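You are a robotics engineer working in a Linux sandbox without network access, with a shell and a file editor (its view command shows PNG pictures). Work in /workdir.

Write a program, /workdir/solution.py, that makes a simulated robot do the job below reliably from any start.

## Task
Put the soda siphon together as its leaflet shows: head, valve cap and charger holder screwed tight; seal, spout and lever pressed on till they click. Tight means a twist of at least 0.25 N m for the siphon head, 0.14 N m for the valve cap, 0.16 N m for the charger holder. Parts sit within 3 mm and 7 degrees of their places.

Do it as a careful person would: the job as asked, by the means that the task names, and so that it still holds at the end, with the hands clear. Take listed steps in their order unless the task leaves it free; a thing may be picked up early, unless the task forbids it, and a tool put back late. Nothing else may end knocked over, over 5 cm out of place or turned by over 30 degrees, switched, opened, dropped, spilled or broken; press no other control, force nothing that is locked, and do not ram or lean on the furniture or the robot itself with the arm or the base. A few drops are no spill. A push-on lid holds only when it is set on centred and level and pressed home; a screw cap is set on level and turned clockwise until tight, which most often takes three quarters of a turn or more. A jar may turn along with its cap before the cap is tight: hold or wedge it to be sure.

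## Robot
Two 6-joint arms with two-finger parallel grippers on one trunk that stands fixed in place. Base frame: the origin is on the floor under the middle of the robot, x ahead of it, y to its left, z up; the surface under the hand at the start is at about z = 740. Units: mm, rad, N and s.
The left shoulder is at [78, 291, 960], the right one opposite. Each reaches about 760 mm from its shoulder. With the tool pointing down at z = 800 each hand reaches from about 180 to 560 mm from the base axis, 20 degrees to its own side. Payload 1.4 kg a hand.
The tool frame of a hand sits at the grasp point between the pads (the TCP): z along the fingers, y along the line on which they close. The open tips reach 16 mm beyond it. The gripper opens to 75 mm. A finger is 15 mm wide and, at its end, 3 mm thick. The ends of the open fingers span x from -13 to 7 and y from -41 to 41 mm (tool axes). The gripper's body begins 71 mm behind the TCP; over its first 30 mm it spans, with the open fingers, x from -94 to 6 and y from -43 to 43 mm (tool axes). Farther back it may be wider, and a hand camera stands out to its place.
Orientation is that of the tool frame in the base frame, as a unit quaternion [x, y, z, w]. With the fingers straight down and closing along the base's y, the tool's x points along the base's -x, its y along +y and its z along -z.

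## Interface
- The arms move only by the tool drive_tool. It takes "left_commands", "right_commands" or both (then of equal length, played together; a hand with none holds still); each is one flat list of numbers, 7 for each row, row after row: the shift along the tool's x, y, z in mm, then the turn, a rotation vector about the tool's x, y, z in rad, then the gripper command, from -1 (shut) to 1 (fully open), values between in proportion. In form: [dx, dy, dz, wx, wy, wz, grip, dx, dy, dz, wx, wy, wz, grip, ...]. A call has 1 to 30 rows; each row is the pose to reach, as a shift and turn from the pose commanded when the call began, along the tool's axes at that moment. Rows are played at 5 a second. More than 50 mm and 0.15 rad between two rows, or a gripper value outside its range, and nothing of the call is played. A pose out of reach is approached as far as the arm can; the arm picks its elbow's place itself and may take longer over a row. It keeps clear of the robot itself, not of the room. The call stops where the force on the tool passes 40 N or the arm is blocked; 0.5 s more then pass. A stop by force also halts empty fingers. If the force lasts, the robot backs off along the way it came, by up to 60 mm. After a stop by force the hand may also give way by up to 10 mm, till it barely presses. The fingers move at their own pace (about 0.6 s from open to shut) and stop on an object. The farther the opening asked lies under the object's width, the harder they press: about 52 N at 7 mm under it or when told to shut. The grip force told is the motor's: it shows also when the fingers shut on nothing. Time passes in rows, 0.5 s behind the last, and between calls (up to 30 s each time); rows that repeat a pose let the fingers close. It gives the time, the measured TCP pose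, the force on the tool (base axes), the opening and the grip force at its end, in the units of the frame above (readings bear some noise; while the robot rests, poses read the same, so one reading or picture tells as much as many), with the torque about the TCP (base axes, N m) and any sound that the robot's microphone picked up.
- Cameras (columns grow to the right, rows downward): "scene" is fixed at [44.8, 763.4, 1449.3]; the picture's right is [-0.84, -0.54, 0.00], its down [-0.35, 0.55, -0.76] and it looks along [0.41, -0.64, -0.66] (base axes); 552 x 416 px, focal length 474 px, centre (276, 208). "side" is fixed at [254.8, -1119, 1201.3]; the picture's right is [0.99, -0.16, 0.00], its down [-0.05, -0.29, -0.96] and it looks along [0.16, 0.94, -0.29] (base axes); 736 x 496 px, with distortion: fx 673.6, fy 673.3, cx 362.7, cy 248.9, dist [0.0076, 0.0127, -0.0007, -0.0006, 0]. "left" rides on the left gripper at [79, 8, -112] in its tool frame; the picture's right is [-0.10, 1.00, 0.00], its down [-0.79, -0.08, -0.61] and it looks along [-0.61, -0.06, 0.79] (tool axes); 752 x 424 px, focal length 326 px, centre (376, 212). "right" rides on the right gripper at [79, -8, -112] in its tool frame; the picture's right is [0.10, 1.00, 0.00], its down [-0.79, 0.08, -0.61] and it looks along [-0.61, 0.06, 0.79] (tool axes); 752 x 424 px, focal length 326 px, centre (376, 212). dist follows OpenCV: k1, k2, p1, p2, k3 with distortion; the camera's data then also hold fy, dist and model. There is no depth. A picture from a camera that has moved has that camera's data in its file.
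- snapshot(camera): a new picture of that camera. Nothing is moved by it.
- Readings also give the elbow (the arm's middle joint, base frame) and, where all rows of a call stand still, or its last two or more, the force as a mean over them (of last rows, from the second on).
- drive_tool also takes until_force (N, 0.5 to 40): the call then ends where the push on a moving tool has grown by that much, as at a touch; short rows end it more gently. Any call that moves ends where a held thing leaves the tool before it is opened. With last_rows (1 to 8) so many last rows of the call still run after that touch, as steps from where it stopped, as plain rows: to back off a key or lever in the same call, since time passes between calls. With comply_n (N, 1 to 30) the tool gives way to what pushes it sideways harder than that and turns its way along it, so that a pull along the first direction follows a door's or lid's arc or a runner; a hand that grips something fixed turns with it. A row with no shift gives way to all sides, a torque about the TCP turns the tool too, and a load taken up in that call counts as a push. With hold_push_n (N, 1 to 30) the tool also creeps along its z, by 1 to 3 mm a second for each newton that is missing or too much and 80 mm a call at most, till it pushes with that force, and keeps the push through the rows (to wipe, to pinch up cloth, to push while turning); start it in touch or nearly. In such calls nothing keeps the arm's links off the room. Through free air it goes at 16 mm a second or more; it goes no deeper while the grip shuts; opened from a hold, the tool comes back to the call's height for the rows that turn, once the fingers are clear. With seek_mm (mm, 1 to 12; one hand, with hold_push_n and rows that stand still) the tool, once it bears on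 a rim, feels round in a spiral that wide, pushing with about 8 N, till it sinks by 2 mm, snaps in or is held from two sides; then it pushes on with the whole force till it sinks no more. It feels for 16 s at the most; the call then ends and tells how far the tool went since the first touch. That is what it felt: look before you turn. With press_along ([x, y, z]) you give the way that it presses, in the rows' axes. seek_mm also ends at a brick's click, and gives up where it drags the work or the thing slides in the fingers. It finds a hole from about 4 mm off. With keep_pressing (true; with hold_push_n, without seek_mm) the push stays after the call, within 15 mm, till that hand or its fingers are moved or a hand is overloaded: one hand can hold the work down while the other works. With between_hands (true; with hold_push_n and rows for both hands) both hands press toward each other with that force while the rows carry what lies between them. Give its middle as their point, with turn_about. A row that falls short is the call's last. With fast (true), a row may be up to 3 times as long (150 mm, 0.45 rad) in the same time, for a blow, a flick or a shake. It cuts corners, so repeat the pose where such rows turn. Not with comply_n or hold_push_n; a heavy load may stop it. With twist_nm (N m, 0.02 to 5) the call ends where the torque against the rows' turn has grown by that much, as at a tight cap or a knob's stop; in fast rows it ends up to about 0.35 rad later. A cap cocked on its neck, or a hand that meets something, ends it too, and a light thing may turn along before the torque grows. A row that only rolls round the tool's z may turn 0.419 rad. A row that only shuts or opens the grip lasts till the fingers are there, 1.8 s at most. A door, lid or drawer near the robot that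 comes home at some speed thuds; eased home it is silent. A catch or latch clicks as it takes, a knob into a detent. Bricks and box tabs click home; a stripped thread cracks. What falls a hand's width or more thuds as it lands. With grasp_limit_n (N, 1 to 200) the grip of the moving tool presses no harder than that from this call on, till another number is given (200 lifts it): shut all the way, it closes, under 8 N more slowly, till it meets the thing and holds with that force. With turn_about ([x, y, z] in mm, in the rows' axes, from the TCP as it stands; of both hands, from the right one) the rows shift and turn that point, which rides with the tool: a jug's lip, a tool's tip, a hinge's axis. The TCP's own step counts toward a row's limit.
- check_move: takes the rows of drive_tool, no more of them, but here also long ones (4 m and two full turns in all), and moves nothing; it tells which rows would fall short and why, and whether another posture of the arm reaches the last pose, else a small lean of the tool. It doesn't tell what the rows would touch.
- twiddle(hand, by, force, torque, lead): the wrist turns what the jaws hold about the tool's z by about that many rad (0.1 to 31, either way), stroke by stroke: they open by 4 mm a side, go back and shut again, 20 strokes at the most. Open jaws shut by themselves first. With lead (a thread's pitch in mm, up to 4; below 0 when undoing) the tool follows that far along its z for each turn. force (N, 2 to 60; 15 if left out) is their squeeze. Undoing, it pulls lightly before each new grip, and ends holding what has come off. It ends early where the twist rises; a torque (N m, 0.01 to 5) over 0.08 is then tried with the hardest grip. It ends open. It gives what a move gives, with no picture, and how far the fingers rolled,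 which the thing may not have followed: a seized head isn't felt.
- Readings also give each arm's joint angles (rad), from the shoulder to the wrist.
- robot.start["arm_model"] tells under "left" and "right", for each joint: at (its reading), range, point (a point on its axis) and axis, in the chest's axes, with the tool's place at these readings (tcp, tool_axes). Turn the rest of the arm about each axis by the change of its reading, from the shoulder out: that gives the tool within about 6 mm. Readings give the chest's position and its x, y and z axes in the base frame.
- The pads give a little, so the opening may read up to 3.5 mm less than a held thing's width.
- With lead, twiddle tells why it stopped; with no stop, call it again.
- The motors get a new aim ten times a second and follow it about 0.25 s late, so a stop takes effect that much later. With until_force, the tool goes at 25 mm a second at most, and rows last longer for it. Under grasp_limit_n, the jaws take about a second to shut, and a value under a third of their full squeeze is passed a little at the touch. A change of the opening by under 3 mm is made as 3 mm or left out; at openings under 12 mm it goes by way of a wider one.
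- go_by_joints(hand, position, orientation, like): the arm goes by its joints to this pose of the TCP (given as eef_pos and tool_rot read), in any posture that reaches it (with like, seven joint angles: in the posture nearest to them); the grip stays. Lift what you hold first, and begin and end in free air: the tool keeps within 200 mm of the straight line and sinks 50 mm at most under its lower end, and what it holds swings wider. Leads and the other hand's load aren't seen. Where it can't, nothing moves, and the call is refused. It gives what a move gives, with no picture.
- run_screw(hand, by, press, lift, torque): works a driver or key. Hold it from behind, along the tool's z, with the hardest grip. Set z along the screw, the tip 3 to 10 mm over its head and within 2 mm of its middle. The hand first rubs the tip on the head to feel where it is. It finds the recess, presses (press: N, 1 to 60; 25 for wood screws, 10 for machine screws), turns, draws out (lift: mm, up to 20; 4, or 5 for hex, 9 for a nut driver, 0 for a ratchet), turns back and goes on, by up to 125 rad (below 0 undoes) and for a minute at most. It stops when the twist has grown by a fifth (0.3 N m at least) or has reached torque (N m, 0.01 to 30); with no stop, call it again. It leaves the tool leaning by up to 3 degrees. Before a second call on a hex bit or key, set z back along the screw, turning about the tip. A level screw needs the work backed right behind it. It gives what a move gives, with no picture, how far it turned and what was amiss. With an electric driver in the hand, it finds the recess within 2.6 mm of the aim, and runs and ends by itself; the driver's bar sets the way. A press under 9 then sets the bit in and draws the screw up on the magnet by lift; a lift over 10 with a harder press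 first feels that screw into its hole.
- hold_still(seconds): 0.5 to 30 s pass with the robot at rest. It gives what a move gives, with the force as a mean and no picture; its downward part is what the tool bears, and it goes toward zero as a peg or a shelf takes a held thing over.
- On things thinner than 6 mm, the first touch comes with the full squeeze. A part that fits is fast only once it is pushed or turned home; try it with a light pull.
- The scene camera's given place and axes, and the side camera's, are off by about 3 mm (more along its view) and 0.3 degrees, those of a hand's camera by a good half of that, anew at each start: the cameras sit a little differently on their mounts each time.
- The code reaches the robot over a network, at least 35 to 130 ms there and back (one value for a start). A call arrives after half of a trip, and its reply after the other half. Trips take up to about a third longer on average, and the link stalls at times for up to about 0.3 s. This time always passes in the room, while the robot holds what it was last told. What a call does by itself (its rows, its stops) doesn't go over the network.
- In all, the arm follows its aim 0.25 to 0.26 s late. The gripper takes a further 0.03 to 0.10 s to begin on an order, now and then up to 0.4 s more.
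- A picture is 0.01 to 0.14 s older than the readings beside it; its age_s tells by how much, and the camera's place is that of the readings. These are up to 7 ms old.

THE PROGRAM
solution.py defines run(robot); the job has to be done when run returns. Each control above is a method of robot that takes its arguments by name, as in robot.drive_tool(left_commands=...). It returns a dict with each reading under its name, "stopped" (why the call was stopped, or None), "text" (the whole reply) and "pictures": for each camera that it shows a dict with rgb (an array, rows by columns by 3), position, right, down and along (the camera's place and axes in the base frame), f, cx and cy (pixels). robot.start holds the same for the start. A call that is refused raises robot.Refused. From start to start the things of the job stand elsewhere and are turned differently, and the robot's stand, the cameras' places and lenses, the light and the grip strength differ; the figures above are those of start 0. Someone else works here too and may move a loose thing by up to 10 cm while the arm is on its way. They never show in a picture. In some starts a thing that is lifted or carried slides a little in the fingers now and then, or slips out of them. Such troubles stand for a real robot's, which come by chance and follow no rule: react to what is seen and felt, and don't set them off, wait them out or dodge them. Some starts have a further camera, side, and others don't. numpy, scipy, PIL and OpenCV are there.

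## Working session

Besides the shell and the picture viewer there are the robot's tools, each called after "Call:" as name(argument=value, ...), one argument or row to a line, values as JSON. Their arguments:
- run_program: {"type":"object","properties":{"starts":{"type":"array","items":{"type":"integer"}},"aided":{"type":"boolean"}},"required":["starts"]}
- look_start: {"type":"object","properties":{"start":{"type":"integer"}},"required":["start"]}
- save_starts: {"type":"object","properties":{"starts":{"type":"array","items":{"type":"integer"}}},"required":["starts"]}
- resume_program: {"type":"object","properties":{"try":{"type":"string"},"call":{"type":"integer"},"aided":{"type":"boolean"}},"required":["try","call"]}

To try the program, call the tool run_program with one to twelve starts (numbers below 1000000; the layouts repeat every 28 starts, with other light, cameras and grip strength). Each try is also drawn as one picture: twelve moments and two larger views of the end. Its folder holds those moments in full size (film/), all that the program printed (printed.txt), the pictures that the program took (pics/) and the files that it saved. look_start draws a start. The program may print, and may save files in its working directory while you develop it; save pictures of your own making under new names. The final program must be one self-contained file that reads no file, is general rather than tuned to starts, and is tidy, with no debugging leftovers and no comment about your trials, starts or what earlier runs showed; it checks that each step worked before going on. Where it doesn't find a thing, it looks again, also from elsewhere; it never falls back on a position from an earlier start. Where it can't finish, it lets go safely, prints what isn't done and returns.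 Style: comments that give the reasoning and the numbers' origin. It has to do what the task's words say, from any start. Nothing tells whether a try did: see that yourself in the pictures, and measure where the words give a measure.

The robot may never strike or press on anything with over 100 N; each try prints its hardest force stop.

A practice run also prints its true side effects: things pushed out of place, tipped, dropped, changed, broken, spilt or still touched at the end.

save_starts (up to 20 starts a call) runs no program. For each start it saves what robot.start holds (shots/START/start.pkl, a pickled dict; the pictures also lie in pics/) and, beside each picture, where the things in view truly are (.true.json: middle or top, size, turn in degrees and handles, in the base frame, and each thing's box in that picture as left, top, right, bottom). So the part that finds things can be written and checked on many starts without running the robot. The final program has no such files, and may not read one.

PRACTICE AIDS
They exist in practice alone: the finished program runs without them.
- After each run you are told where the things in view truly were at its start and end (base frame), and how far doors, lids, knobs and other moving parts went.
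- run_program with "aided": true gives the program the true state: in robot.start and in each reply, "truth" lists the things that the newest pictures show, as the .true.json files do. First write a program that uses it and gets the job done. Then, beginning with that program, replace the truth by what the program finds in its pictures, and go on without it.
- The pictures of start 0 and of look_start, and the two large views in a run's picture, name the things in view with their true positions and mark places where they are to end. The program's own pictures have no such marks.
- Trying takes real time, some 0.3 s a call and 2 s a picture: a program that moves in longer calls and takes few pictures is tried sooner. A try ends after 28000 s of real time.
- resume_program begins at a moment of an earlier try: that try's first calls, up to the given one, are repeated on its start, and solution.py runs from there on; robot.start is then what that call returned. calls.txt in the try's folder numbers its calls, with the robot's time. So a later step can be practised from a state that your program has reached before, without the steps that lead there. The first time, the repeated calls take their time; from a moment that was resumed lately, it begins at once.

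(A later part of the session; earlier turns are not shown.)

```bash
cd /workdir; cat > tools/base0.py <<'E'
import numpy as np, pickle, time
from scipy.spatial.transform import Rotation as Rot
np.set_printoptions(precision=2, suppress=True, linewidth=160)
DOWN=np.array([[-1.,0,0],[0,1,0],[0,0,-1]])
def rv(v): return Rot.from_rotvec(v).as_matrix()
def lg(R): return Rot.from_matrix(R).as_rotvec()
def Rz(a): return rv([0,0,np.radians(a)])
def Ry(a): return rv([0,np.radians(a),0])
def Rx(a): return rv([np.radians(a),0,0])
class Bot:
    def __init__(s,robot):
        s.r=robot; s.last=robot.start; s.grip={'left':1.,'right':1.}
        s.cmd={h:s.read(h) for h in s.grip}; s.log=[]
    def read(s,h):
        return np.array(s.last[h+'_eef_pos'],float),Rot.from_quat(s.last[h+'_tool_rot']).as_matrix()
    def keep(s,r,tag=''):
        s.last={**s.last,**r}; s.log.append((tag,r)); return r
    def go(s,h,p,R,grip=None,step=30,astep=0.12,hold=1,**kw):
        if grip is not None: s.grip[h]=grip
        p=np.array(p,float)
        while True:
            p0,R0=s.cmd[h]
            d=R0.T@(p-p0); w=lg(R0.T@R)
            n=max(1,int(np.ceil(max(np.linalg.norm(d)/step,np.linalg.norm(w)/astep))))
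            m=min(n,30-hold); rows=[]
            for i in list(range(1,m+1))+[m]*hold: rows+=[*(d*i/n),*(w*i/n),s.grip[h]]
            r=s.keep(s.r.drive_tool(**{h+'_commands':[float(x) for x in rows]},**kw),'go')
            s.cmd[h]=(p0+R0@d*m/n,R0@rv(w*m/n))
            if r['stopped']:
                print('STOP',r['stopped']); s.cmd[h]=s.read(h); break
            if m==n: break
        q,Q=s.read(h)
        print(h,'to',p,'err',q-p,np.degrees(lg(Q@R.T)),'F',r[h+'_ft_force'],r[h+'_ft_torque'],'t',r['time_s'],list(r['pictures']))
        return r
    def save(s,name='log.pkl'):
        pickle.dump(s.log,open(name,'wb'))
E
cat tools/base0.py > solution.py; cat >> solution.py <<'E'
def run(robot):
    b=Bot(robot)
    n=np.array([-0.884,0,0.467]); u=np.array([0.467,0,0.884]); o=np.array([715,0,742.])
    R=Ry(-24)@DOWN
    for h,ys in (('right',[-70,10,80]),('left',[240,160])):
        cam=np.array([79,8 if h=='left' else -8,-112])
        for k,y in enumerate(ys):
            for s in ([250,170,100] if k%2==0 else [100,170,250]):
                c=o+u*s+n*178+[0,y,0]
                p=c-R@cam
                if k==0 and s==250:
                    b.go(h,[450,p[1],1020],R)
                r=b.go(h,p,R)
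                b.keep(robot.snapshot(camera=h),'snap')
        if h=='right':
            b.go(h,[450,-100,1020],R); b.go(h,[350,-300,1000],DOWN)
    print(r['text'])
    b.save()
E
```

```text
(no output)
```

Call:
run_program(
  starts=[0],
  aided=true,
)

```text
start 0: the program ran to its end; ended at 33 s after 34 calls; force stops 0; side effects: none; picture: runs/003_start0/film.png
truly, at the start (base frame, mm): siphon bottle middle [414.0, 175.0, 832.0], turned -50.0 degrees; neck collar middle [268.0, 306.0, 744.0], turned 5.0 degrees; level sleeve middle [406.0, 418.0, 754.0], turned 26.0 degrees; riser tube middle [625.0, 243.0, 750.0], turned 33.0 degrees; neck gasket middle [377.0, 481.0, 743.0], turned -98.0 degrees; valve piston middle [412.0, -286.0, 758.0], turned -124.0 degrees; valve spring middle [593.0, 129.0, 746.0], turned 56.0 degrees; gas charger middle [307.0, 192.0, 772.0], turned -24.0 degrees; siphon head middle [495.0, -74.0, 771.0], turned 64.0 degrees; valve cap middle [370.0, -206.0, 747.0], turned -4.0 degrees; inlet seal middle [483.0, -239.0, 745.0], turned -167.0 degrees; charger holder middle [367.0, 54.0, 756.0], turned 75.0 degrees; siphon spout middle [320.0, -51.0, 747.0], turned -79.0 degrees; siphon lever middle [299.0, -182.0, 749.0], turned 74.0 degrees; draining block middle [526.0, 340.0, 759.0], turned -90.0 degrees
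truly, at the end (base frame, mm): siphon bottle middle [414.0, 175.0, 832.0], turned -50.0 degrees; neck collar middle [268.0, 306.0, 744.0], turned 5.0 degrees; level sleeve middle [406.0, 418.0, 754.0], turned 26.0 degrees; riser tube middle [625.0, 243.0, 750.0], turned 33.0 degrees; neck gasket middle [377.0, 481.0, 743.0], turned -98.0 degrees; valve piston middle [412.0, -286.0, 758.0], turned -124.0 degrees; valve spring middle [593.0, 129.0, 746.0], turned 56.0 degrees; gas charger middle [307.0, 192.0, 772.0], turned -24.0 degrees; siphon head middle [495.0, -74.0, 771.0], turned 64.0 degrees; valve cap middle [370.0, -206.0, 747.0], turned -4.0 degrees; inlet seal middle [483.0, -239.0, 745.0], turned -167.0 degrees; charger holder middle [367.0, 54.0, 756.0], turned 75.0 degrees; siphon spout middle [320.0, -51.0, 747.0], turned -79.0 degrees; siphon lever middle [299.0, -182.0, 749.0], turned 74.0 degrees; draining block middle [526.0, 340.0, 759.0], turned -90.0 degrees; leaflet middle [802.0, 77.0, 873.0], turned -89.0 degrees
0, -0.01] t 11.5 []
right to [792.12  88.   975.94] err [-315.22  -69.5    -7.64] [ 0.72 -1.18 -0.08] F [-0.4, -0.6, 1.4] [-0.03, -0.08, -0.04] t 12.5 []
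right to [754.76  88.   905.22] err [-315.96  -69.     -8.32] [ 1.1  -1.07  0.35] F [-5.0, -6.0, -0.8] [0.02, 0.0, 0.04] t 14.2 []
right to [722.07  88.   843.34] err [-318.87  -71.5   -13.34] [0.13 0.1  0.5 ] F [3.9, 2.8, 0.1] [0.02, 0.06, 0.03] t 15.8 []
right to [ 450. -100. 1020.] err [-318.7  -71.5  -14.4] [ 0.26 -0.01  0.41] F [2.2, -1.0, -2.0] [0.06, 0.03, 0.07] t 19.5 []
right to [ 350. -300. 1000.] err [-237.1   87.4    0.6] [  0.46 -19.45  -0.23] F [-0.9, 1.6, 1.2] [-0.04, -0.09, -0.02] t 20.5 []
left to [ 450.  232. 1020.] err [ 0.1  0.5 -1.1] [-0.27  0.23  0.18] F [-6.0, 0.5, -4.3] [-0.03, -0.03, 0.07] t 22.7 []
left to [792.12 232.   975.94] err [-225.52   -0.7    27.76] [ 0.06 -0.24  0.25] F [-2.7, 0.6, 0.4] [0.05, -0.05, 0.02] t 24.3 []
left to [754.76 232.   905.22] err [-229.56    1.2    25.78] [ 0.14  0.57 -0.09] F [5.5, -1.1, 0.6] [0.03, 0.01, -0.01] t 26.0 []
left to [722.07 232.   843.34] err [-228.27    1.3    25.86] [ 0.07  0.57 -0.34] F [4.4, -0.6, -0.3] [-0.01, 0.08, -0.05] t 27.6 []
left to [722.07 152.   843.34] err [-226.77   -1.5    27.96] [-0.26  0.1  -0.41] F [-3.1, 2.0, -0.8] [-0.02, -0.02, -0.08] t 29.2 []
left to [754.76 152.   905.22] err [-227.16   -2.6    29.28] [-0.27 -0.01  0.18] F [-7.0, 1.9, -2.0] [-0.02, -0.01, 0.04] t 30.9 []
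left to [792.12 152.   975.94] err [-236.02   -0.5    14.06] [-0.07 -0.37  0.34] F [1.5, -1.2, -0.8] [0.01, 0.02, -0.07] t 32.4 []
time_s: 32.4
left_eef_pos: [556.1, 151.5, 990.0]
left_tool_rot: [-0.003, 0.977, 0.0, 0.211]
left_ft_force: [1.5, -1.2, -0.8]
left_ft_torque: [0.01, 0.02, -0.07]
left_gripper_width: 75.0
left_gripper_force: 0.0
left_joint angles: [0.307, 1.009, 0.0, 0.276, 1.45, 1.698, 0.288]
left_elbow: [292.0, 226.0, 1101.2]
left hand out of reach, approached as far as the arm can: row 3 (row 3: joint 4 at its end (1 is at the shoulder); short by 16.0 mm and 0.0 rad)
right_eef_pos: [112.8, -213.2, 1000.1]
right_tool_rot: [0.002, 0.986, 0.004, 0.169]
right_ft_force: [-0.3, 0.9, 0.6]
right_ft_torque: [-0.02, -0.03, -0.02]
right_gripper_width: 75.0
right_gripper_force: 0.1
right_joint angles: [1.145, -0.721, 0.0, 2.183, 1.529, 1.876, 1.126]
right_elbow: [-3.9, -441.0, 1157.9]
left joints allow a turn about the tool's z of: [0.0, 0.0]
chest position: [-0.0, 0.0, 960.0]
chest axes: [[1.0, 0.0, 0.0], [0.0, 1.0, 0.0], [0.0, 0.0, 1.0]]
```

```bash
cd /workdir; ls -la runs/003_start0 runs/003_start0/*/; cat runs/003_start0/printed.txt | head -30; cat runs/003_start0/calls.txt | head -20
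```

```text
runs/003_start0:
total 15420
drwxr-xr-x 4 agent agent     4096 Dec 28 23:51 .
drwxr-xr-x 3 agent agent     4096 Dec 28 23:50 ..
-rw-r--r-- 1 agent agent      666 Jan  1  1970 calls.txt
drwxr-xr-x 2 agent agent     4096 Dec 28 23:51 film
-rw-r--r-- 1 agent agent  1289429 Jan  1  1970 film.png
-rw-r--r-- 1 agent agent 14471087 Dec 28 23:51 log.pkl
drwxr-xr-x 2 agent agent     4096 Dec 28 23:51 pics
-rw-r--r-- 1 agent agent     3378 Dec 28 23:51 printed.txt
-rw-r--r-- 1 agent agent     2441 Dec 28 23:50 solution.py

runs/003_start0/film/:
total 2912
drwxr-xr-x 2 agent agent   4096 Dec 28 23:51 .
drwxr-xr-x 4 agent agent   4096 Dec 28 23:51 ..
-rw-r--r-- 1 agent agent 270152 Jan  1  1970 00_0s.png
-rw-r--r-- 1 agent agent 240499 Jan  1  1970 01_5s.png
-rw-r--r-- 1 agent agent 240499 Jan  1  1970 02_5s.png
-rw-r--r-- 1 agent agent 240572 Jan  1  1970 03_12s.png
-rw-r--r-- 1 agent agent 240572 Jan  1  1970 04_12s.png
-rw-r--r-- 1 agent agent 240344 Jan  1  1970 05_19s.png
-rw-r--r-- 1 agent agent 240344 Jan  1  1970 06_19s.png
-rw-r--r-- 1 agent agent 238354 Jan  1  1970 07_26s.png
-rw-r--r-- 1 agent agent 238354 Jan  1  1970 08_26s.png
-rw-r--r-- 1 agent agent 242916 Jan  1  1970 09_31s.png
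-rw-r--r-- 1 agent agent 242916 Jan  1  1970 10_31s.png
-rw-r--r-- 1 agent agent 274831 Jan  1  1970 11_33s.png

runs/003_start0/pics/:
total 8496
drwxr-xr-x 2 agent agent   4096 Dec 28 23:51 .
drwxr-xr-x 4 agent agent   4096 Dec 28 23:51 ..
-rw-r--r-- 1 agent agent    197 Jan  1  1970 000_left.json
-rw-r--r-- 1 agent agent 437843 Jan  1  1970 000_left.png
-rw-r--r-- 1 agent agent    197 Jan  1  1970 000_right.json
-rw-r--r-- 1 agent agent 472996 Jan  1  1970 000_right.png
-rw-r--r-- 1 agent agent    193 Jan  1  1970 000_scene.json
-rw-r--r-- 1 agent agent 339917 Jan  1  1970 000_scene.png
-rw-r--r-- 1 agent agent    276 Jan  1  1970 000_side.json
-rw-r--r-- 1 agent agent 435718 Jan  1  1970 000_side.png
-rw-r--r-- 1 agent agent    197 Jan  1  1970 003_right.json
-rw-r--r-- 1 agent agent 473526 Jan  1  1970 003_right.png
-rw-r--r-- 1 agent agent    197 Jan  1  1970 006_right.json
-rw-r--r-- 1 agent agent 477154 Jan  1  1970 006_right.png
-rw-r--r-- 1 agent agent    195 Jan  1  1970 008_right.json
-rw-r--r-- 1 agent agent 473573 Jan  1  1970 008_right.png
-rw-r--r-- 1 agent agent    191 Jan  1  1970 010_right.json
-rw-r--r-- 1 agent agent 478905 Jan  1  1970 010_right.png
-rw-r--r-- 1 agent agent    195 Jan  1  1970 012_right.json
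-rw-r--r-- 1 agent agent 478411 Jan  1  1970 012_right.png
-rw-r--r-- 1 agent agent    194 Jan  1  1970 015_right.json
-rw-r--r-- 1 agent agent 474750 Jan  1  1970 015_right.png
-rw-r--r-- 1 agent agent    195 Jan  1  1970 017_right.json
-rw-r--r-- 1 agent agent 476443 Jan  1  1970 017_right.png
-rw-r--r-- 1 agent agent    191 Jan  1  1970 019_right.json
-rw-r--r-- 1 agent agent 479293 Jan  1  1970 019_right.png
-rw-r--r-- 1 agent agent    193 Jan  1  1970 021_right.json
-rw-r--r-- 1 agent agent 474904 Jan  1  1970 021_right.png
-rw-r--r-- 1 agent agent    197 Jan  1  1970 027_left.json
-rw-r--r-- 1 agent agent 434224 Jan  1  1970 027_left.png
-rw-r--r-- 1 agent agent    197 Jan  1  1970 030_left.json
-rw-r--r-- 1 agent agent 433299 Jan  1  1970 030_left.png
-rw-r--r-- 1 agent agent    194 Jan  1  1970 032_left.json
-rw-r--r-- 1 agent agent 437998 Jan  1  1970 032_left.png
-rw-r--r-- 1 agent agent    194 Jan  1  1970 034_left.json
-rw-r--r-- 1 agent agent 435113 Jan  1  1970 034_left.png
-rw-r--r-- 1 agent agent    197 Jan  1  1970 036_left.json
-rw-r--r-- 1 agent agent 434534 Jan  1  1970 036_left.png
-rw-r--r-- 1 agent agent    194 Jan  1  1970 039_left.json
-rw-r--r-- 1 agent agent 434150 Jan  1  1970 039_left.png
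right to [ 450.  -62. 1020.] err [-0.3  0.1  0.4] [0.22 0.1  0.05] F [-5.2, -3.7, -3.7] [0.05, -0.02, -0.01] t 2.8 []
right to [792.12 -62.   975.94] err [-295.52   -2.8    31.86] [-0.42  0.57 -0.21] F [2.2, 1.2, -2.4] [-0.05, 0.05, -0.06] t 3.9 []
right to [754.76 -62.   905.22] err [-291.56   -0.3    37.28] [ 0.51 -0.6   0.34] F [-5.5, -4.8, -2.1] [0.06, -0.01, 0.04] t 5.5 []
right to [722.07 -62.   843.34] err [-290.97   -1.     37.26] [0.04 0.23 0.36] F [4.5, 2.8, 0.8] [0.03, 0.0, 0.06] t 7.1 []
right to [722.07  18.   843.34] err [-292.17    0.6    38.36] [ 0.49 -0.24  0.46] F [-4.0, -4.5, -0.9] [0.03, 0.03, 0.04] t 8.7 []
right to [754.76  18.   905.22] err [-292.26   -0.8    37.78] [ 0.16 -0.6  -0.2 ] F [-0.2, 0.0, 0.0] [0.0, -0.03, -0.09] t 10.3 []
right to [792.12  18.   975.94] err [-320.22   -4.1   -17.94] [-0.92  0.82 -0.08] F [2.4, 2.0, -2.1] [-0.05, 0.0, -0.01] t 11.5 []
right to [792.12  88.   975.94] err [-315.22  -69.5    -7.64] [ 0.72 -1.18 -0.08] F [-0.4, -0.6, 1.4] [-0.03, -0.08, -0.04] t 12.5 []
right to [754.76  88.   905.22] err [-315.96  -69.     -8.32] [ 1.1  -1.07  0.35] F [-5.0, -6.0, -0.8] [0.02, 0.0, 0.04] t 14.2 []
right to [722.07  88.   843.34] err [-318.87  -71.5   -13.34] [0.13 0.1  0.5 ] F [3.9, 2.8, 0.1] [0.02, 0.06, 0.03] t 15.8 []
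right to [ 450. -100. 1020.] err [-318.7  -71.5  -14.4] [ 0.26 -0.01  0.41] F [2.2, -1.0, -2.0] [0.06, 0.03, 0.07] t 19.5 []
right to [ 350. -300. 1000.] err [-237.1   87.4    0.6] [  0.46 -19.45  -0.23] F [-0.9, 1.6, 1.2] [-0.04, -0.09, -0.02] t 20.5 []
left to [ 450.  232. 1020.] err [ 0.1  0.5 -1.1] [-0.27  0.23  0.18] F [-6.0, 0.5, -4.3] [-0.03, -0.03, 0.07] t 22.7 []
left to [792.12 232.   975.94] err [-225.52   -0.7    27.76] [ 0.06 -0.24  0.25] F [-2.7, 0.6, 0.4] [0.05, -0.05, 0.02] t 24.3 []
left to [754.76 232.   905.22] err [-229.56    1.2    25.78] [ 0.14  0.57 -0.09] F [5.5, -1.1, 0.6] [0.03, 0.01, -0.01] t 26.0 []
left to [722.07 232.   843.34] err [-228.27    1.3    25.86] [ 0.07  0.57 -0.34] F [4.4, -0.6, -0.3] [-0.01, 0.08, -0.05] t 27.6 []
left to [722.07 152.   843.34] err [-226.77   -1.5    27.96] [-0.26  0.1  -0.41] F [-3.1, 2.0, -0.8] [-0.02, -0.02, -0.08] t 29.2 []
left to [754.76 152.   905.22] err [-227.16   -2.6    29.28] [-0.27 -0.01  0.18] F [-7.0, 1.9, -2.0] [-0.02, -0.01, 0.04] t 30.9 []
left to [792.12 152.   975.94] err [-236.02   -0.5    14.06] [-0.07 -0.37  0.34] F [1.5, -1.2, -0.8] [0.01, 0.02, -0.07] t 32.4 []
time_s: 32.4
left_eef_pos: [556.1, 151.5, 990.0]
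left_tool_rot: [-0.003, 0.977, 0.0, 0.211]
left_ft_force: [1.5, -1.2, -0.8]
left_ft_torque: [0.01, 0.02, -0.07]
left_gripper_width: 75.0
left_gripper_force: 0.0
left_joint angles: [0.307, 1.009, 0.0, 0.276, 1.45, 1.698, 0.288]
left_elbow: [292.0, 226.0, 1101.2]
left hand out of reach, approached as far as the arm can: row 3 (row 3: joint 4 at its end (1 is at the shoulder); short by 16.0 mm and 0.0 rad)
right_eef_pos: [112.8, -213.2, 1000.1]
1 2.8 s drive_tool
2 3.9 s drive_tool
3 4.0 s snapshot
4 5.5 s drive_tool
5 5.6 s snapshot
6 7.1 s drive_tool
7 7.3 s snapshot
8 8.7 s drive_tool
9 8.8 s snapshot
10 10.3 s drive_tool
11 10.4 s snapshot
12 11.5 s drive_tool
13 11.7 s snapshot
14 12.5 s drive_tool
15 12.7 s snapshot
16 14.2 s drive_tool
17 14.4 s snapshot
18 15.8 s drive_tool
19 16.0 s snapshot
20 19.5 s drive_tool
```

View /workdir/runs/003_start0/film.png

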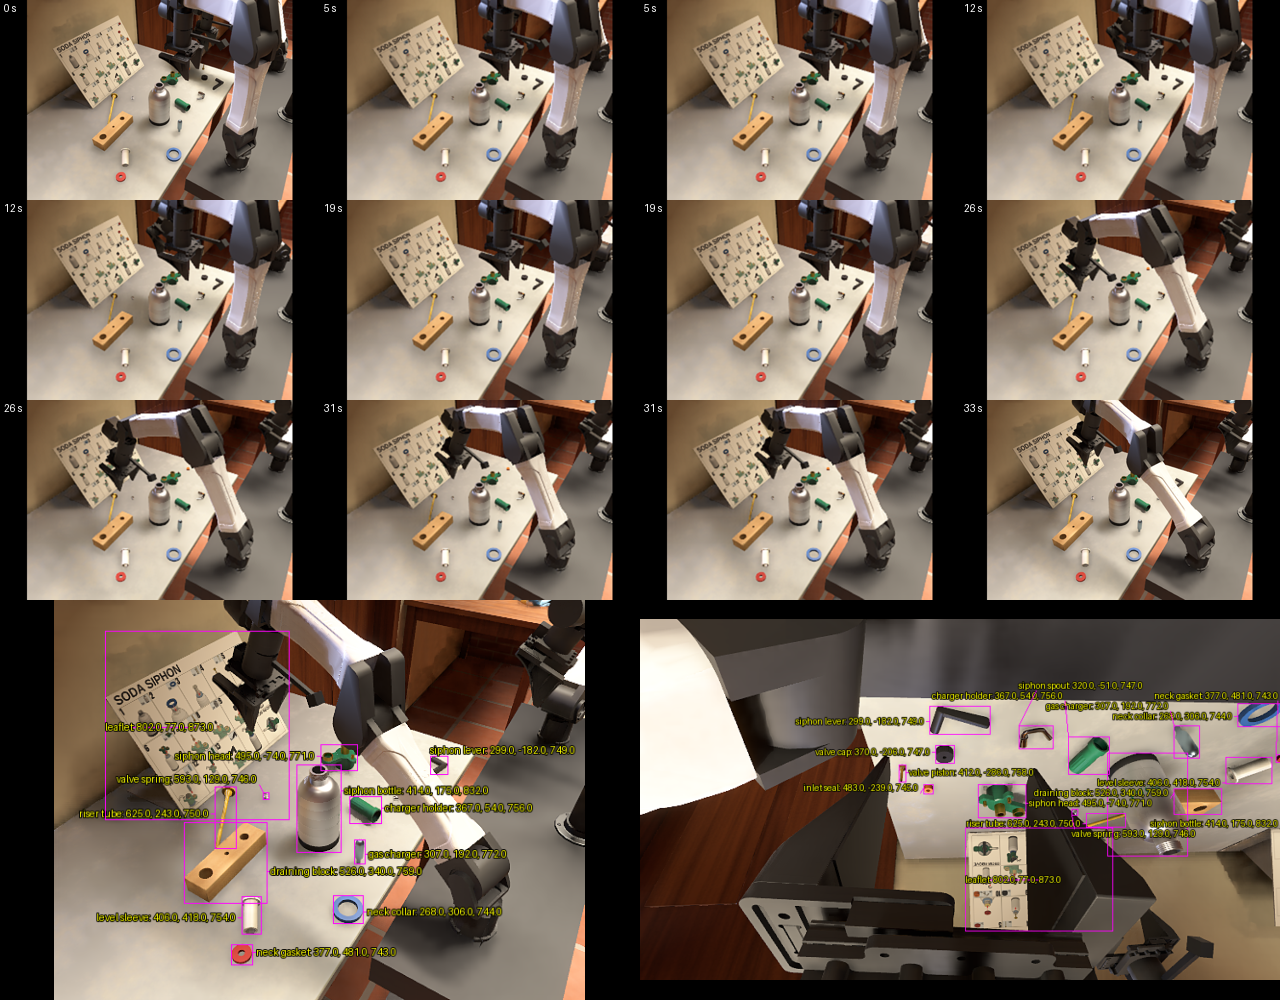

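```bash
cd /workdir; python3 -c "
from PIL import Image
fs=['027_left','030_left','032_left','034_left','036_left','039_left']
W=Image.new('RGB',(752*2,424*3))
for i,f in enumerate(fs):
    W.paste(Image.open(f'runs/003_start0/pics/{f}.png').rotate(180),(i%2*752,i//2*424))
W.save('view/a.png')
"
```

```text
(no output)
```

View /workdir/view/a.png

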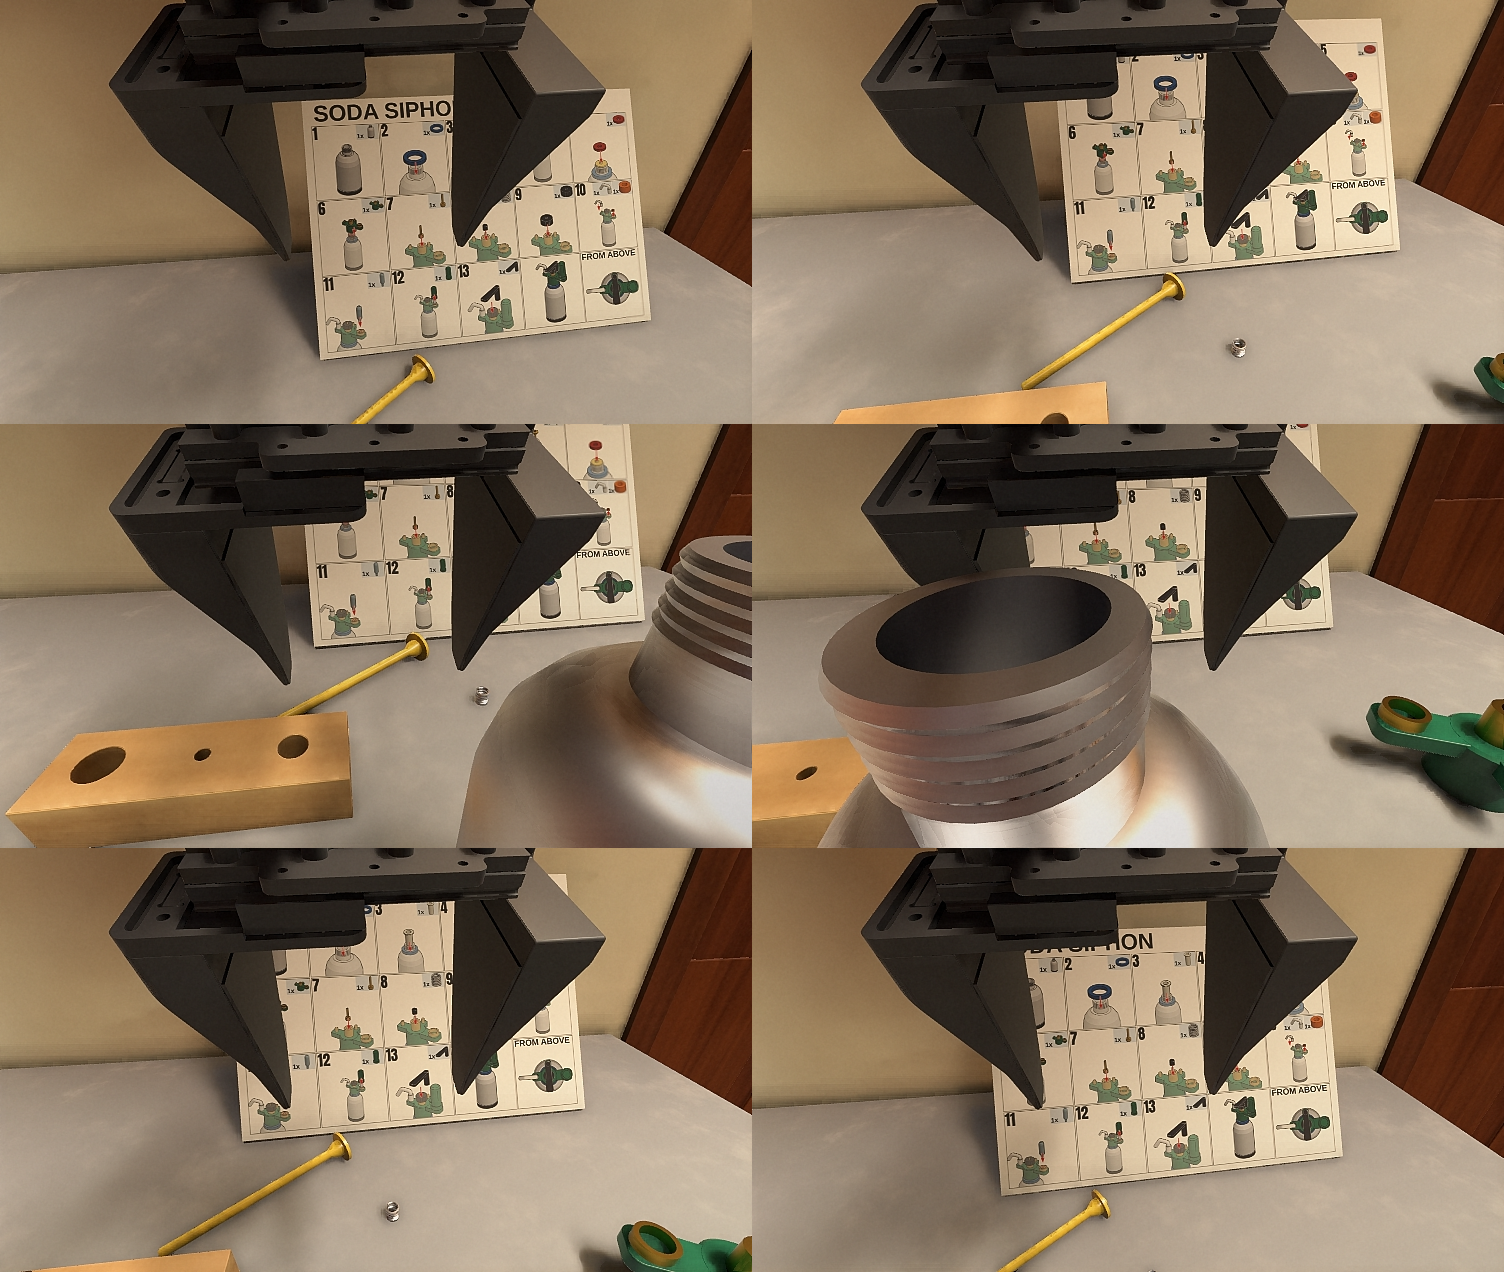

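```bash
cd /workdir; cat > tools/kin_probe.py <<'E'
import pickle, numpy as np
from scipy.spatial.transform import Rotation as Rot
np.set_printoptions(precision=3, suppress=True, linewidth=160)
def rv(v): return Rot.from_rotvec(v).as_matrix()
def fk(m,q):
    R=np.eye(3);t=np.zeros(3);pts=[];ax=[]
    for a,p,w,qi in zip(m['at'],m['point'],m['axis'],q):
        p=np.array(p);w=np.array(w)
        pts.append(R@p+t);ax.append(R@w)
        if np.linalg.norm(w)<.5: continue
        Q=rv(w/np.linalg.norm(w)*(qi-a)); t=t+R@(p-Q@p); R=R@Q
    return R@np.array(m['tcp'])+t,R@np.array(m['tool_axes']).T,np.array(pts),np.array(ax)
for s in (0,1,13):
  d=pickle.load(open(f'shots/{s}/start.pkl','rb'))
  for h in ('left','right'):
    m=d['arm_model'][h]
    p,R,pts,ax=fk(m,[0,0,0,np.pi/2,np.pi/2,np.pi/2,0])
    print(s,h,p,R.T.ravel()); 
    if s==0: print(np.c_[pts,ax])
E
python3 tools/kin_probe.py
```

```text
0 left [281.032 300.041  83.68 ] [-1. -0.  0. -0.  1.  0.  0.  0. -1.]
[[ 60.    300.    -40.9     0.      0.     -1.   ]
 [ 79.992 299.932   0.     -0.      1.      0.   ]
 [ 79.992 299.932   0.      0.      0.      0.   ]
 [ 79.986 300.026 263.998  -0.      1.     -0.   ]
 [324.984 300.025 323.984  -0.      1.      0.   ]
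 [364.52  300.068 249.99    1.      0.      0.   ]
 [325.033 299.997 214.682  -0.     -0.      1.   ]]
0 right [ 280.951 -299.991   83.725] [-1.  0.  0.  0.  1.  0. -0.  0. -1.]
[[  60.    -300.     -40.9      0.       0.       1.   ]
 [  80.    -300.01     0.       0.       1.       0.   ]
 [  80.    -300.01     0.       0.       0.       0.   ]
 [  79.952 -299.97   263.957    0.       1.      -0.   ]
 [ 325.003 -299.997  324.021    0.       1.      -0.   ]
 [ 364.426 -300.017  249.993   -1.       0.       0.   ]
 [ 324.98  -300.048  214.72    -0.       0.      -1.   ]]
1 left [280.983 299.996  83.702] [-1. -0.  0. -0.  1. -0.  0. -0. -1.]
1 right [ 281.052 -300.038   83.678] [-1.  0.  0.  0.  1.  0.  0.  0. -1.]
13 left [281.035 299.943  83.683] [-1.  0. -0.  0.  1.  0.  0.  0. -1.]
13 right [ 281.037 -300.006   83.737] [-1.  0.  0.  0.  1. -0. -0. -0. -1.]
```

```bash
cd /workdir; cat > tools/kin.py <<'E'
import numpy as np, math
from scipy.spatial.transform import Rotation as Rot
np.set_printoptions(precision=2, suppress=True, linewidth=200)
DOWN=np.array([[-1.,0,0],[0,1,0],[0,0,-1]])
def rv(v): return Rot.from_rotvec(v).as_matrix()
def lg(R): return Rot.from_matrix(R).as_rotvec()
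def rx(a): c,s=math.cos(a),math.sin(a); return np.array([[1,0,0],[0,c,-s],[0,s,c]])
def ry(a): c,s=math.cos(a),math.sin(a); return np.array([[c,0,s],[0,1,0],[-s,0,c]])
def rz(a): c,s=math.cos(a),math.sin(a); return np.array([[c,-s,0],[s,c,0],[0,0,1]])
def Rx(a): return rx(math.radians(a))
def Ry(a): return ry(math.radians(a))
def Rz(a): return rz(math.radians(a))
SIDE={'left':1,'right':-1}
LO=np.array([-2.583,-1.536,0.035,-1.536,0.035,-2.059]);HI=np.array([3.019,2.059,3.054,1.536,3.107,2.059])
def fk(h,q,full=False):
    s=SIDE[h]; q1,q2,q3,q4,q5,q6=q
    R=rz(-s*q1); b=np.array([60,300.*s,960]); j2=b+R@[20,0,0]
    R2=R@ry(q2); el=j2+R2@[0,0,264]
    R3=R2@ry(q3-np.pi/2); j4=el+R3@[245,0,60]
    R4=R3@ry(q4-np.pi/2); w=j4+R4@[0,0,-74]
    R5=R4@rx(s*(q5-np.pi/2)); R6=R5@rz(s*q6)@DOWN
    p=w+R6@[44,0,166.3]
    if full: return p,R6,[b,j2,el,j4,w],[-s*np.array([0,0,1.]),R[:,1],R[:,1],R[:,1],s*R4[:,0],s*R5[:,2]]
    return p,R6
LF=math.hypot(245,60); AF=math.atan2(60,245)
def ik(h,p,R):
    """returns q, margin (rad, <0 unreachable)"""
    s=SIDE[h]; w=p-R@[44,0,166.3]-[60,300.*s,960]
    a=math.atan2(w[1],w[0]); M=rz(-a)@R@DOWN
    # M = ry(t) rx(b) rz(c)
    b=math.asin(max(-1,min(1,-M[1,2]))); t=math.atan2(M[0,2],M[2,2]); c=math.atan2(M[1,0],M[1,1])
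    x=math.hypot(w[0],w[1])-20+74*math.sin(t); z=w[2]+74*math.cos(t)
    d=math.hypot(x,z); cs=(d*d-264**2-LF**2)/(2*264*LF)
    if abs(cs)>1: return None,-(d-264-LF)/100 if cs>1 else -1
    e=math.acos(cs)
    q2=math.atan2(x,z)-math.atan2(LF*math.sin(e),264+LF*math.cos(e))
    q3=e+AF
    q4=t-q2-q3+np.pi
    q=np.array([-s*a,q2,q3,q4,np.pi/2+s*b,s*c])
    return q,min((q-LO).min(),(HI-q).min(),e)
E
python3 - <<'E'
import sys; sys.path.insert(0,'/workdir/tools')
from kin import *
import pickle
L=pickle.load(open('/workdir/runs/003_start0/log.pkl','rb'))
for tag,r in L[::5]:
  for h in SIDE:
    q=np.delete(r[h+'_joint angles'],2); p,R=fk(h,q); Rr=Rot.from_quat(r[h+'_tool_rot']).as_matrix()
    print(h,p-r[h+'_eef_pos'],np.degrees(lg(R@Rr.T)),ik(h,np.array(r[h+'_eef_pos']),Rr)[0]-q)
for tilt in (-30,-15,0,10,20,30,40,45,60,75,90):
  print('tilt',tilt,end=': ')
  for z in (750,800,850,900,950,975,1000,1025,1050,1075,1100,1150):
    ok=[r for r in range(0,800,5) if ik('left',np.array([60+r,300,z]),Ry(-tilt)@DOWN)[1]>0.02]
    print(z,(min(ok),max(ok)) if ok else None,end=' ')
  print()
E
```

```text
left [-0.07 -0.3   0.17] [-0.07  0.09  0.  ] [ 0. -0.  0. -0.  0.  0.]
right [ 0.45 -0.31 -0.47] [-0.07  0.   -0.02] [ 0. -0.  0.  0. -0.  0.]
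left [-0.17 -0.2   0.07] [-0.07  0.09  0.  ] [ 0. -0.  0. -0.  0.  0.]
right [0.14 0.03 0.38] [ 0.09 -0.12  0.03] [ 0.  0. -0.  0.  0.  0.]Traceback (most recent call last):
  File "<stdin>", line 7, in <module>
KeyError: 'left_joint angles'
```

```bash
cd /workdir; python3 - <<'E'
import sys; sys.path.insert(0,'/workdir/tools')
from kin import *
import pickle
L=pickle.load(open('/workdir/runs/003_start0/log.pkl','rb'))
print(L[2][1].keys(), L[2][1]['text']); print(L[1][1].keys()); print(L[2][1]['truth'][:1])
for tag,r in L[::4]:
  for h in SIDE:
    if h+'_joint angles' not in r: continue
    q=np.delete(r[h+'_joint angles'],2); p,R=fk(h,q); Rr=Rot.from_quat(r[h+'_tool_rot']).as_matrix()
    print(h,p-r[h+'_eef_pos'],np.degrees(lg(R@Rr.T)),ik(h,np.array(r[h+'_eef_pos']),Rr)[0]-q)
for tilt in (-30,-15,0,10,20,30,40,45,60,75,90):
  print('tilt',tilt,end=': ')
  for z in (750,800,850,900,950,975,1000,1025,1050,1075,1100,1150):
    ok=[r for r in range(0,800,5) if ik('left',np.array([60+r,300,z]),Ry(-tilt)@DOWN)[1]>0.02]
    print(z,f'{min(ok)}-{max(ok)}' if ok else None,end=' | ')
  print()
E
```

```text
dict_keys(['stopped', 'text', 'taken', 'truth', 'pictures']) taken
dict_keys(['stopped', 'text', 'time_s', 'left_eef_pos', 'left_tool_rot', 'left_ft_force', 'left_ft_torque', 'left_gripper_width', 'left_gripper_force', 'left_joint angles', 'left_elbow', 'right_eef_pos', 'right_tool_rot', 'right_ft_force', 'right_ft_torque', 'right_gripper_width', 'right_gripper_force', 'right_joint angles', 'right_elbow', 'right hand out of reach, approached as far as the arm can', "right joints allow a turn about the tool's z of", 'chest position', 'chest axes', 'truth', 'pictures'])
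[{'name': 'siphon bottle', 'centre': [414.0, 175.0, 832.0], 'size': [89.0, 89.0, 185.0], 'yaw': -50.0, 'tilt': 0, 'foot_top_z': [740.0, 925.0]}]
left [-0.07 -0.3   0.17] [-0.07  0.09  0.  ] [ 0. -0.  0. -0.  0.  0.]
right [ 0.45 -0.31 -0.47] [-0.07  0.   -0.02] [ 0. -0.  0.  0. -0.  0.]
left [-0.17 -0.2   0.07] [-0.07  0.09  0.  ] [ 0. -0.  0. -0.  0.  0.]
right [-0.23 -0.04 -0.07] [-0.   -0.01  0.1 ] [-0.  0. -0. -0. -0. -0.]
left [0.38 0.09 0.59] [ 0.09 -0.13 -0.04] [-0.  0.  0.  0. -0.  0.]
right [-0.12 -0.01  0.08] [-0.   -0.01 -0.02] [-0. -0.  0. -0. -0. -0.]
left [-0.04 -0.16  0.13] [-0.06 -0.02 -0.04] [-0.  0. -0.  0.  0.  0.]
right [-0.12  0.09  0.08] [-0.   -0.01 -0.02] [-0. -0.  0. -0. -0. -0.]
left [ 0.26  0.27 -0.34] [0.04 0.02 0.07] [ 0.   -0.01  0.02 -0.01 -0.   -0.  ]
right [-0.18 -0.06 -0.17] [-0.05  0.02 -0.02] [-0. -0. -0. -0. -0. -0.]
tilt -30: 750 0-355 | 800 0-335 | 850 0-305 | 900 0-255 | 950 55-145 | 975 None | 1000 None | 1025 None | 1050 None | 1075 None | 1100 None | 1150 None | 
tilt -15: 750 5-425 | 800 0-415 | 850 0-395 | 900 0-355 | 950 40-295 | 975 100-235 | 1000 None | 1025 None | 1050 None | 1075 None | 1100 None | 1150 None | 
tilt 0: 750 65-490 | 800 20-485 | 850 0-470 | 900 0-450 | 950 35-410 | 975 65-385 | 1000 105-345 | 1025 175-275 | 1050 None | 1075 None | 1100 None | 1150 None | 
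tilt 10: 750 105-530 | 800 55-525 | 850 0-515 | 900 10-500 | 950 35-470 | 975 55-455 | 1000 80-430 | 1025 110-395 | 1050 160-350 | 1075 None | 1100 None | 1150 None | 
tilt 20: 750 150-575 | 800 105-570 | 850 25-560 | 900 20-540 | 950 35-520 | 975 50-505 | 1000 65-490 | 1025 85-470 | 1050 110-445 | 1075 145-410 | 1100 205-355 | 1150 None | 
tilt 30: 750 190-615 | 800 160-610 | 850 70-600 | 900 50-585 | 950 50-565 | 975 50-555 | 1000 55-540 | 1025 65-525 | 1050 85-505 | 1075 105-485 | 1100 130-455 | 1150 230-355 | 
tilt 40: 750 235-655 | 800 215-650 | 850 115-645 | 900 90-630 | 950 75-615 | 975 75-600 | 1000 75-590 | 1025 75-575 | 1050 75-555 | 1075 75-535 | 1100 90-515 | 1150 140-460 | 
tilt 45: 750 250-670 | 800 240-670 | 850 140-665 | 900 115-655 | 950 90-635 | 975 90-625 | 1000 90-615 | 1025 90-600 | 1050 90-585 | 1075 90-565 | 1100 90-545 | 1150 115-495 | 
tilt 60: 750 330-715 | 800 300-720 | 850 285-720 | 900 185-710 | 950 160-700 | 975 140-690 | 1000 125-680 | 1025 125-670 | 1050 125-655 | 1075 125-640 | 1100 125-625 | 1150 125-585 | 
tilt 75: 750 470-745 | 800 430-750 | 850 345-755 | 900 320-750 | 950 220-745 | 975 210-740 | 1000 195-735 | 1025 180-725 | 1050 155-715 | 1075 150-705 | 1100 150-695 | 1150 150-660 | 
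tilt 90: 750 590-745 | 800 570-760 | 850 535-770 | 900 475-775 | 950 345-775 | 975 330-770 | 1000 295-765 | 1025 235-760 | 1050 220-755 | 1075 205-750 | 1100 185-740 | 1150 170-720 | 
```

```bash
cd /workdir; cat tools/kin.py > tools/base0.py; cat >> tools/base0.py <<'E'
import pickle,time
CAM={'left':np.array([79,8,-112.]),'right':np.array([79,-8,-112.])}
class Bot:
    def __init__(s,robot):
        s.r=robot; s.last=robot.start; s.grip={'left':1.,'right':1.}
        s.cmd={h:s.read(h) for h in s.grip}; s.log=[]
    def read(s,h):
        return np.array(s.last[h+'_eef_pos'],float),Rot.from_quat(s.last[h+'_tool_rot']).as_matrix()
    def keep(s,r,tag=''):
        s.last={**s.last,**r}; return r
    def snap(s,h,tag=''):
        r=s.keep(s.r.snapshot(camera=h)); s.log.append((tag,h,dict(s.last))); return r
    def go(s,h,p,R,grip=None,step=30,astep=0.12,hold=1,**kw):
        if grip is not None: s.grip[h]=grip
        p=np.array(p,float)
        if ik(h,p,R)[1]<0.01: print('UNREACHABLE',h,p,ik(h,p,R)); return None
        while True:
            p0,R0=s.cmd[h]
            d=R0.T@(p-p0); w=lg(R0.T@R)
            n=max(1,int(np.ceil(max(np.linalg.norm(d)/step,np.linalg.norm(w)/astep))))
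            m=min(n,30-hold); rows=[]
            for i in list(range(1,m+1))+[m]*hold: rows+=[*(d*i/n),*(w*i/n),s.grip[h]]
            r=s.keep(s.r.drive_tool(**{h+'_commands':[float(x) for x in rows]},**kw),'go')
            s.cmd[h]=(p0+R0@d*m/n,R0@rv(w*m/n))
            if r['stopped'] or 'out of reach' in r['text']:
                print('STOP',r['stopped'],[l for l in r['text'].split('\n') if 'reach' in l]); s.cmd[h]=s.read(h); break
            if m==n: break
        q,Q=s.read(h)
        print(h,'to',p,'err',q-p,np.degrees(lg(Q@R.T)),'F',r[h+'_ft_force'],r[h+'_ft_torque'],'t',r['time_s'])
        return r
    def save(s,name='log.pkl'):
        pickle.dump(s.log,open(name,'wb'))
E
cat tools/base0.py > solution.py; cat >> solution.py <<'E'
def run(robot):
    b=Bot(robot)
    n=np.array([-0.884,0,0.467]); u=np.array([0.467,0,0.884]); o=np.array([715,0,742.])
    for h,ys in (('right',[-80,0,80]),('left',[240,160])):
        b.go(h,[400,300*SIDE[h],1030],Ry(-30)@DOWN)
        for k,y in enumerate(ys):
            R=Rz(-SIDE[h]*(5+5*k))@Ry(-72)@DOWN
            for s in ([270,190,110] if k%2==0 else [110,190,270]):
                p=o+u*s+n*60+[0,y,0]
                while ik(h,p,R)[1]<0.1: p[0]-=5
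                if k==0 and s==270:
                    b.go(h,[600,p[1],1040],R)
                r=b.go(h,p,R)
                b.snap(h)
        b.go(h,[600,p[1],1040],R); b.go(h,[400,330*SIDE[h],1030],Ry(-30)@DOWN)
    b.save()
E

```

```text
(no output)
```

Call:
run_program(
  starts=[0],
  aided=true,
)

```text
start 0: the program ran to its end; ended at 46 s after 38 calls; force stops 0; side effects: none; picture: runs/004_start0/film.png
truly, at the start (base frame, mm): siphon bottle middle [414.0, 175.0, 832.0], turned -50.0 degrees; neck collar middle [268.0, 306.0, 744.0], turned 5.0 degrees; level sleeve middle [406.0, 418.0, 754.0], turned 26.0 degrees; riser tube middle [625.0, 243.0, 750.0], turned 33.0 degrees; neck gasket middle [377.0, 481.0, 743.0], turned -98.0 degrees; valve piston middle [412.0, -286.0, 758.0], turned -124.0 degrees; valve spring middle [593.0, 129.0, 746.0], turned 56.0 degrees; gas charger middle [307.0, 192.0, 772.0], turned -24.0 degrees; siphon head middle [495.0, -74.0, 771.0], turned 64.0 degrees; valve cap middle [370.0, -206.0, 747.0], turned -4.0 degrees; inlet seal middle [483.0, -239.0, 745.0], turned -167.0 degrees; charger holder middle [367.0, 54.0, 756.0], turned 75.0 degrees; siphon spout middle [320.0, -51.0, 747.0], turned -79.0 degrees; siphon lever middle [299.0, -182.0, 749.0], turned 74.0 degrees; draining block middle [526.0, 340.0, 759.0], turned -90.0 degrees
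truly, at the end (base frame, mm): siphon bottle middle [414.0, 175.0, 832.0], turned -50.0 degrees; neck collar middle [268.0, 306.0, 744.0], turned 5.0 degrees; level sleeve middle [406.0, 418.0, 754.0], turned 26.0 degrees; riser tube middle [625.0, 243.0, 750.0], turned 33.0 degrees; neck gasket middle [377.0, 481.0, 743.0], turned -98.0 degrees; valve piston middle [412.0, -286.0, 758.0], turned -124.0 degrees; valve spring middle [593.0, 129.0, 746.0], turned 56.0 degrees; gas charger middle [307.0, 192.0, 772.0], turned -24.0 degrees; siphon head middle [495.0, -74.0, 771.0], turned 64.0 degrees; valve cap middle [370.0, -206.0, 747.0], turned -4.0 degrees; inlet seal middle [483.0, -239.0, 745.0], turned -167.0 degrees; charger holder middle [367.0, 54.0, 756.0], turned 75.0 degrees; siphon spout middle [320.0, -51.0, 747.0], turned -79.0 degrees; siphon lever middle [299.0, -182.0, 749.0], turned 74.0 degrees; draining block middle [526.0, 340.0, 759.0], turned -90.0 degrees
] err [ -1.75  -1.8  -11.5 ] [-0.41  1.55 -0.43] F [8.4, 4.0, -1.8] [0.0, 0.05, 0.01] t 6.5
right to [750.69 -80.   937.98] err [2.61 0.   4.92] [ 0.57 -0.54 -0.49] F [-9.7, -2.6, -0.7] [0.05, -0.03, -0.04] t 8.1
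right to [713.33 -80.   867.26] err [-1.13 -0.4  -4.76] [-0.2   0.57  0.12] F [-0.6, -0.4, -2.5] [-0.01, 0.1, 0.01] t 9.8
right to [713.33   0.   867.26] err [0.67 0.9  2.74] [ 0.   -0.36  0.19] F [-9.3, -5.0, 1.4] [0.04, -0.1, 0.05] t 11.5
right to [730.69   0.   937.98] err [-2.09 -1.7  -7.78] [-0.7   1.3  -0.21] F [7.1, 3.8, -1.8] [-0.05, 0.08, -0.06] t 13.2
right to [ 708.05    0.   1008.7 ] err [ 1.15 -0.4  -2.7 ] [-0.11 -0.12  0.13] F [0.1, -0.1, -2.7] [0.04, -0.05, 0.07] t 14.8
right to [ 663.05   80.   1008.7 ] err [-1.15 -0.1  -0.5 ] [-0.24  0.03  0.18] F [2.7, 2.3, 0.4] [-0.03, -0.02, 0.08] t 16.6
right to [685.69  80.   937.98] err [-1.39 -1.9   1.42] [-0.18  0.27 -0.34] F [1.7, 1.6, 1.7] [-0.02, 0.07, -0.02] t 18.3
right to [693.33  80.   867.26] err [-0.73 -1.1   0.14] [-0.11  0.28 -0.43] F [5.4, 3.7, -0.7] [-0.04, 0.06, -0.02] t 19.9
right to [ 600.   80. 1040.] err [ 0.2  1.1 -2.7] [-0.33  0.02  0.11] F [-0.3, -0.9, -3.7] [-0.01, -0.08, 0.06] t 22.3
right to [ 400. -330. 1030.] err [-0.7 -1.5 -0.9] [ 0.06 -0.38 -0.22] F [-2.7, 0.8, -2.5] [-0.02, -0.1, -0.08] t 26.6
left to [ 400.  300. 1030.] err [ 1.3  0.1 -1.1] [0.35 0.34 0.45] F [3.8, 0.4, 1.8] [0.0, 0.07, 0.03] t 28.6
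left to [ 600.  240. 1040.] err [-3.2 -0.4 -1.3] [-0.18  0.75  0.03] F [-4.9, 0.8, -1.2] [-0.04, 0.04, 0.0] t 30.9
left to [ 778.05  240.   1008.7 ] err [1.15 0.9  2.8 ] [-0.24 -0.24  0.44] F [-7.2, 0.3, -0.6] [-0.01, -0.08, 0.06] t 33.1
left to [750.69 240.   937.98] err [-0.49 -0.5  -4.68] [-0.14  1.    0.19] F [9.1, -1.2, -0.1] [-0.03, 0.06, 0.04] t 34.7
left to [713.33 240.   867.26] err [-1.33 -1.6  -0.96] [-0.11  0.74 -0.07] F [3.8, -0.8, -0.2] [-0.04, 0.04, -0.01] t 36.4
left to [713.33 160.   867.26] err [-1.63 -0.9   2.54] [-0.08 -0.19 -0.26] F [-5.6, 0.9, 1.1] [0.02, -0.03, -0.07] t 38.0
left to [750.69 160.   937.98] err [-0.19 -1.4   1.62] [-0.17 -0.28  0.25] F [-10.4, 2.4, -0.6] [0.0, -0.07, 0.03] t 39.6
left to [ 768.05  160.   1008.7 ] err [ 1.05 -0.1   1.4 ] [-0.24 -0.27  0.35] F [-6.7, 0.6, -0.9] [0.0, -0.02, 0.02] t 41.3
left to [ 600.  160. 1040.] err [ 0.  -0.4 -3.3] [ 0.08  0.62 -0.19] F [5.2, -1.4, 0.6] [0.03, 0.05, -0.03] t 43.5
left to [ 400.  330. 1030.] err [ 1.2 -0.2 -0.9] [-0.06 -0.02  0.22] F [-1.1, 0.7, -3.0] [0.0, -0.06, 0.03] t 46.1
```

```bash
cd /workdir; ls runs/004_start0/pics/*.png | xargs -n1 basename | tr '\n' ' '; cat > tools/sheet.py <<'E'
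import sys
from PIL import Image, ImageDraw
import os
def sheet(fs,out,cols=2,crop=None,scale=1,rot=0):
    ims=[]
    for f in fs:
        im=Image.open(f).convert('RGB')
        if crop: im=im.crop(crop)
        if rot: im=im.rotate(rot)
        im=im.resize((int(im.width*scale),int(im.height*scale)),Image.BICUBIC)
        ImageDraw.Draw(im).text((2,2),os.path.basename(f)[:-4],fill=(255,255,0))
        ims.append(im)
    w=max(i.width for i in ims);h=max(i.height for i in ims)
    W=Image.new('RGB',(w*cols,h*((len(ims)+cols-1)//cols)))
    for i,im in enumerate(ims): W.paste(im,(i%cols*w,i//cols*h))
    W.save(out)
E
python3 -c "
import sys,glob;sys.path.insert(0,'tools')
from sheet import *
fs=sorted(glob.glob('runs/004_start0/pics/*_left.png'))[1:]
sheet(fs,'view/a.png',2,(0,0,752,280),1.2,180)
fs=sorted(glob.glob('runs/004_start0/pics/*_right.png'))[1:7]
sheet(fs,'view/b.png',2,(0,0,752,280),1.2,180)
"
```

```text
000_left.png 000_right.png 000_scene.png 000_side.png 005_right.png 007_right.png 009_right.png 011_right.png 014_right.png 016_right.png 019_right.png 021_right.png 023_right.png 031_left.png 034_left.png 036_left.png 038_left.png 040_left.png 043_left.png 
```

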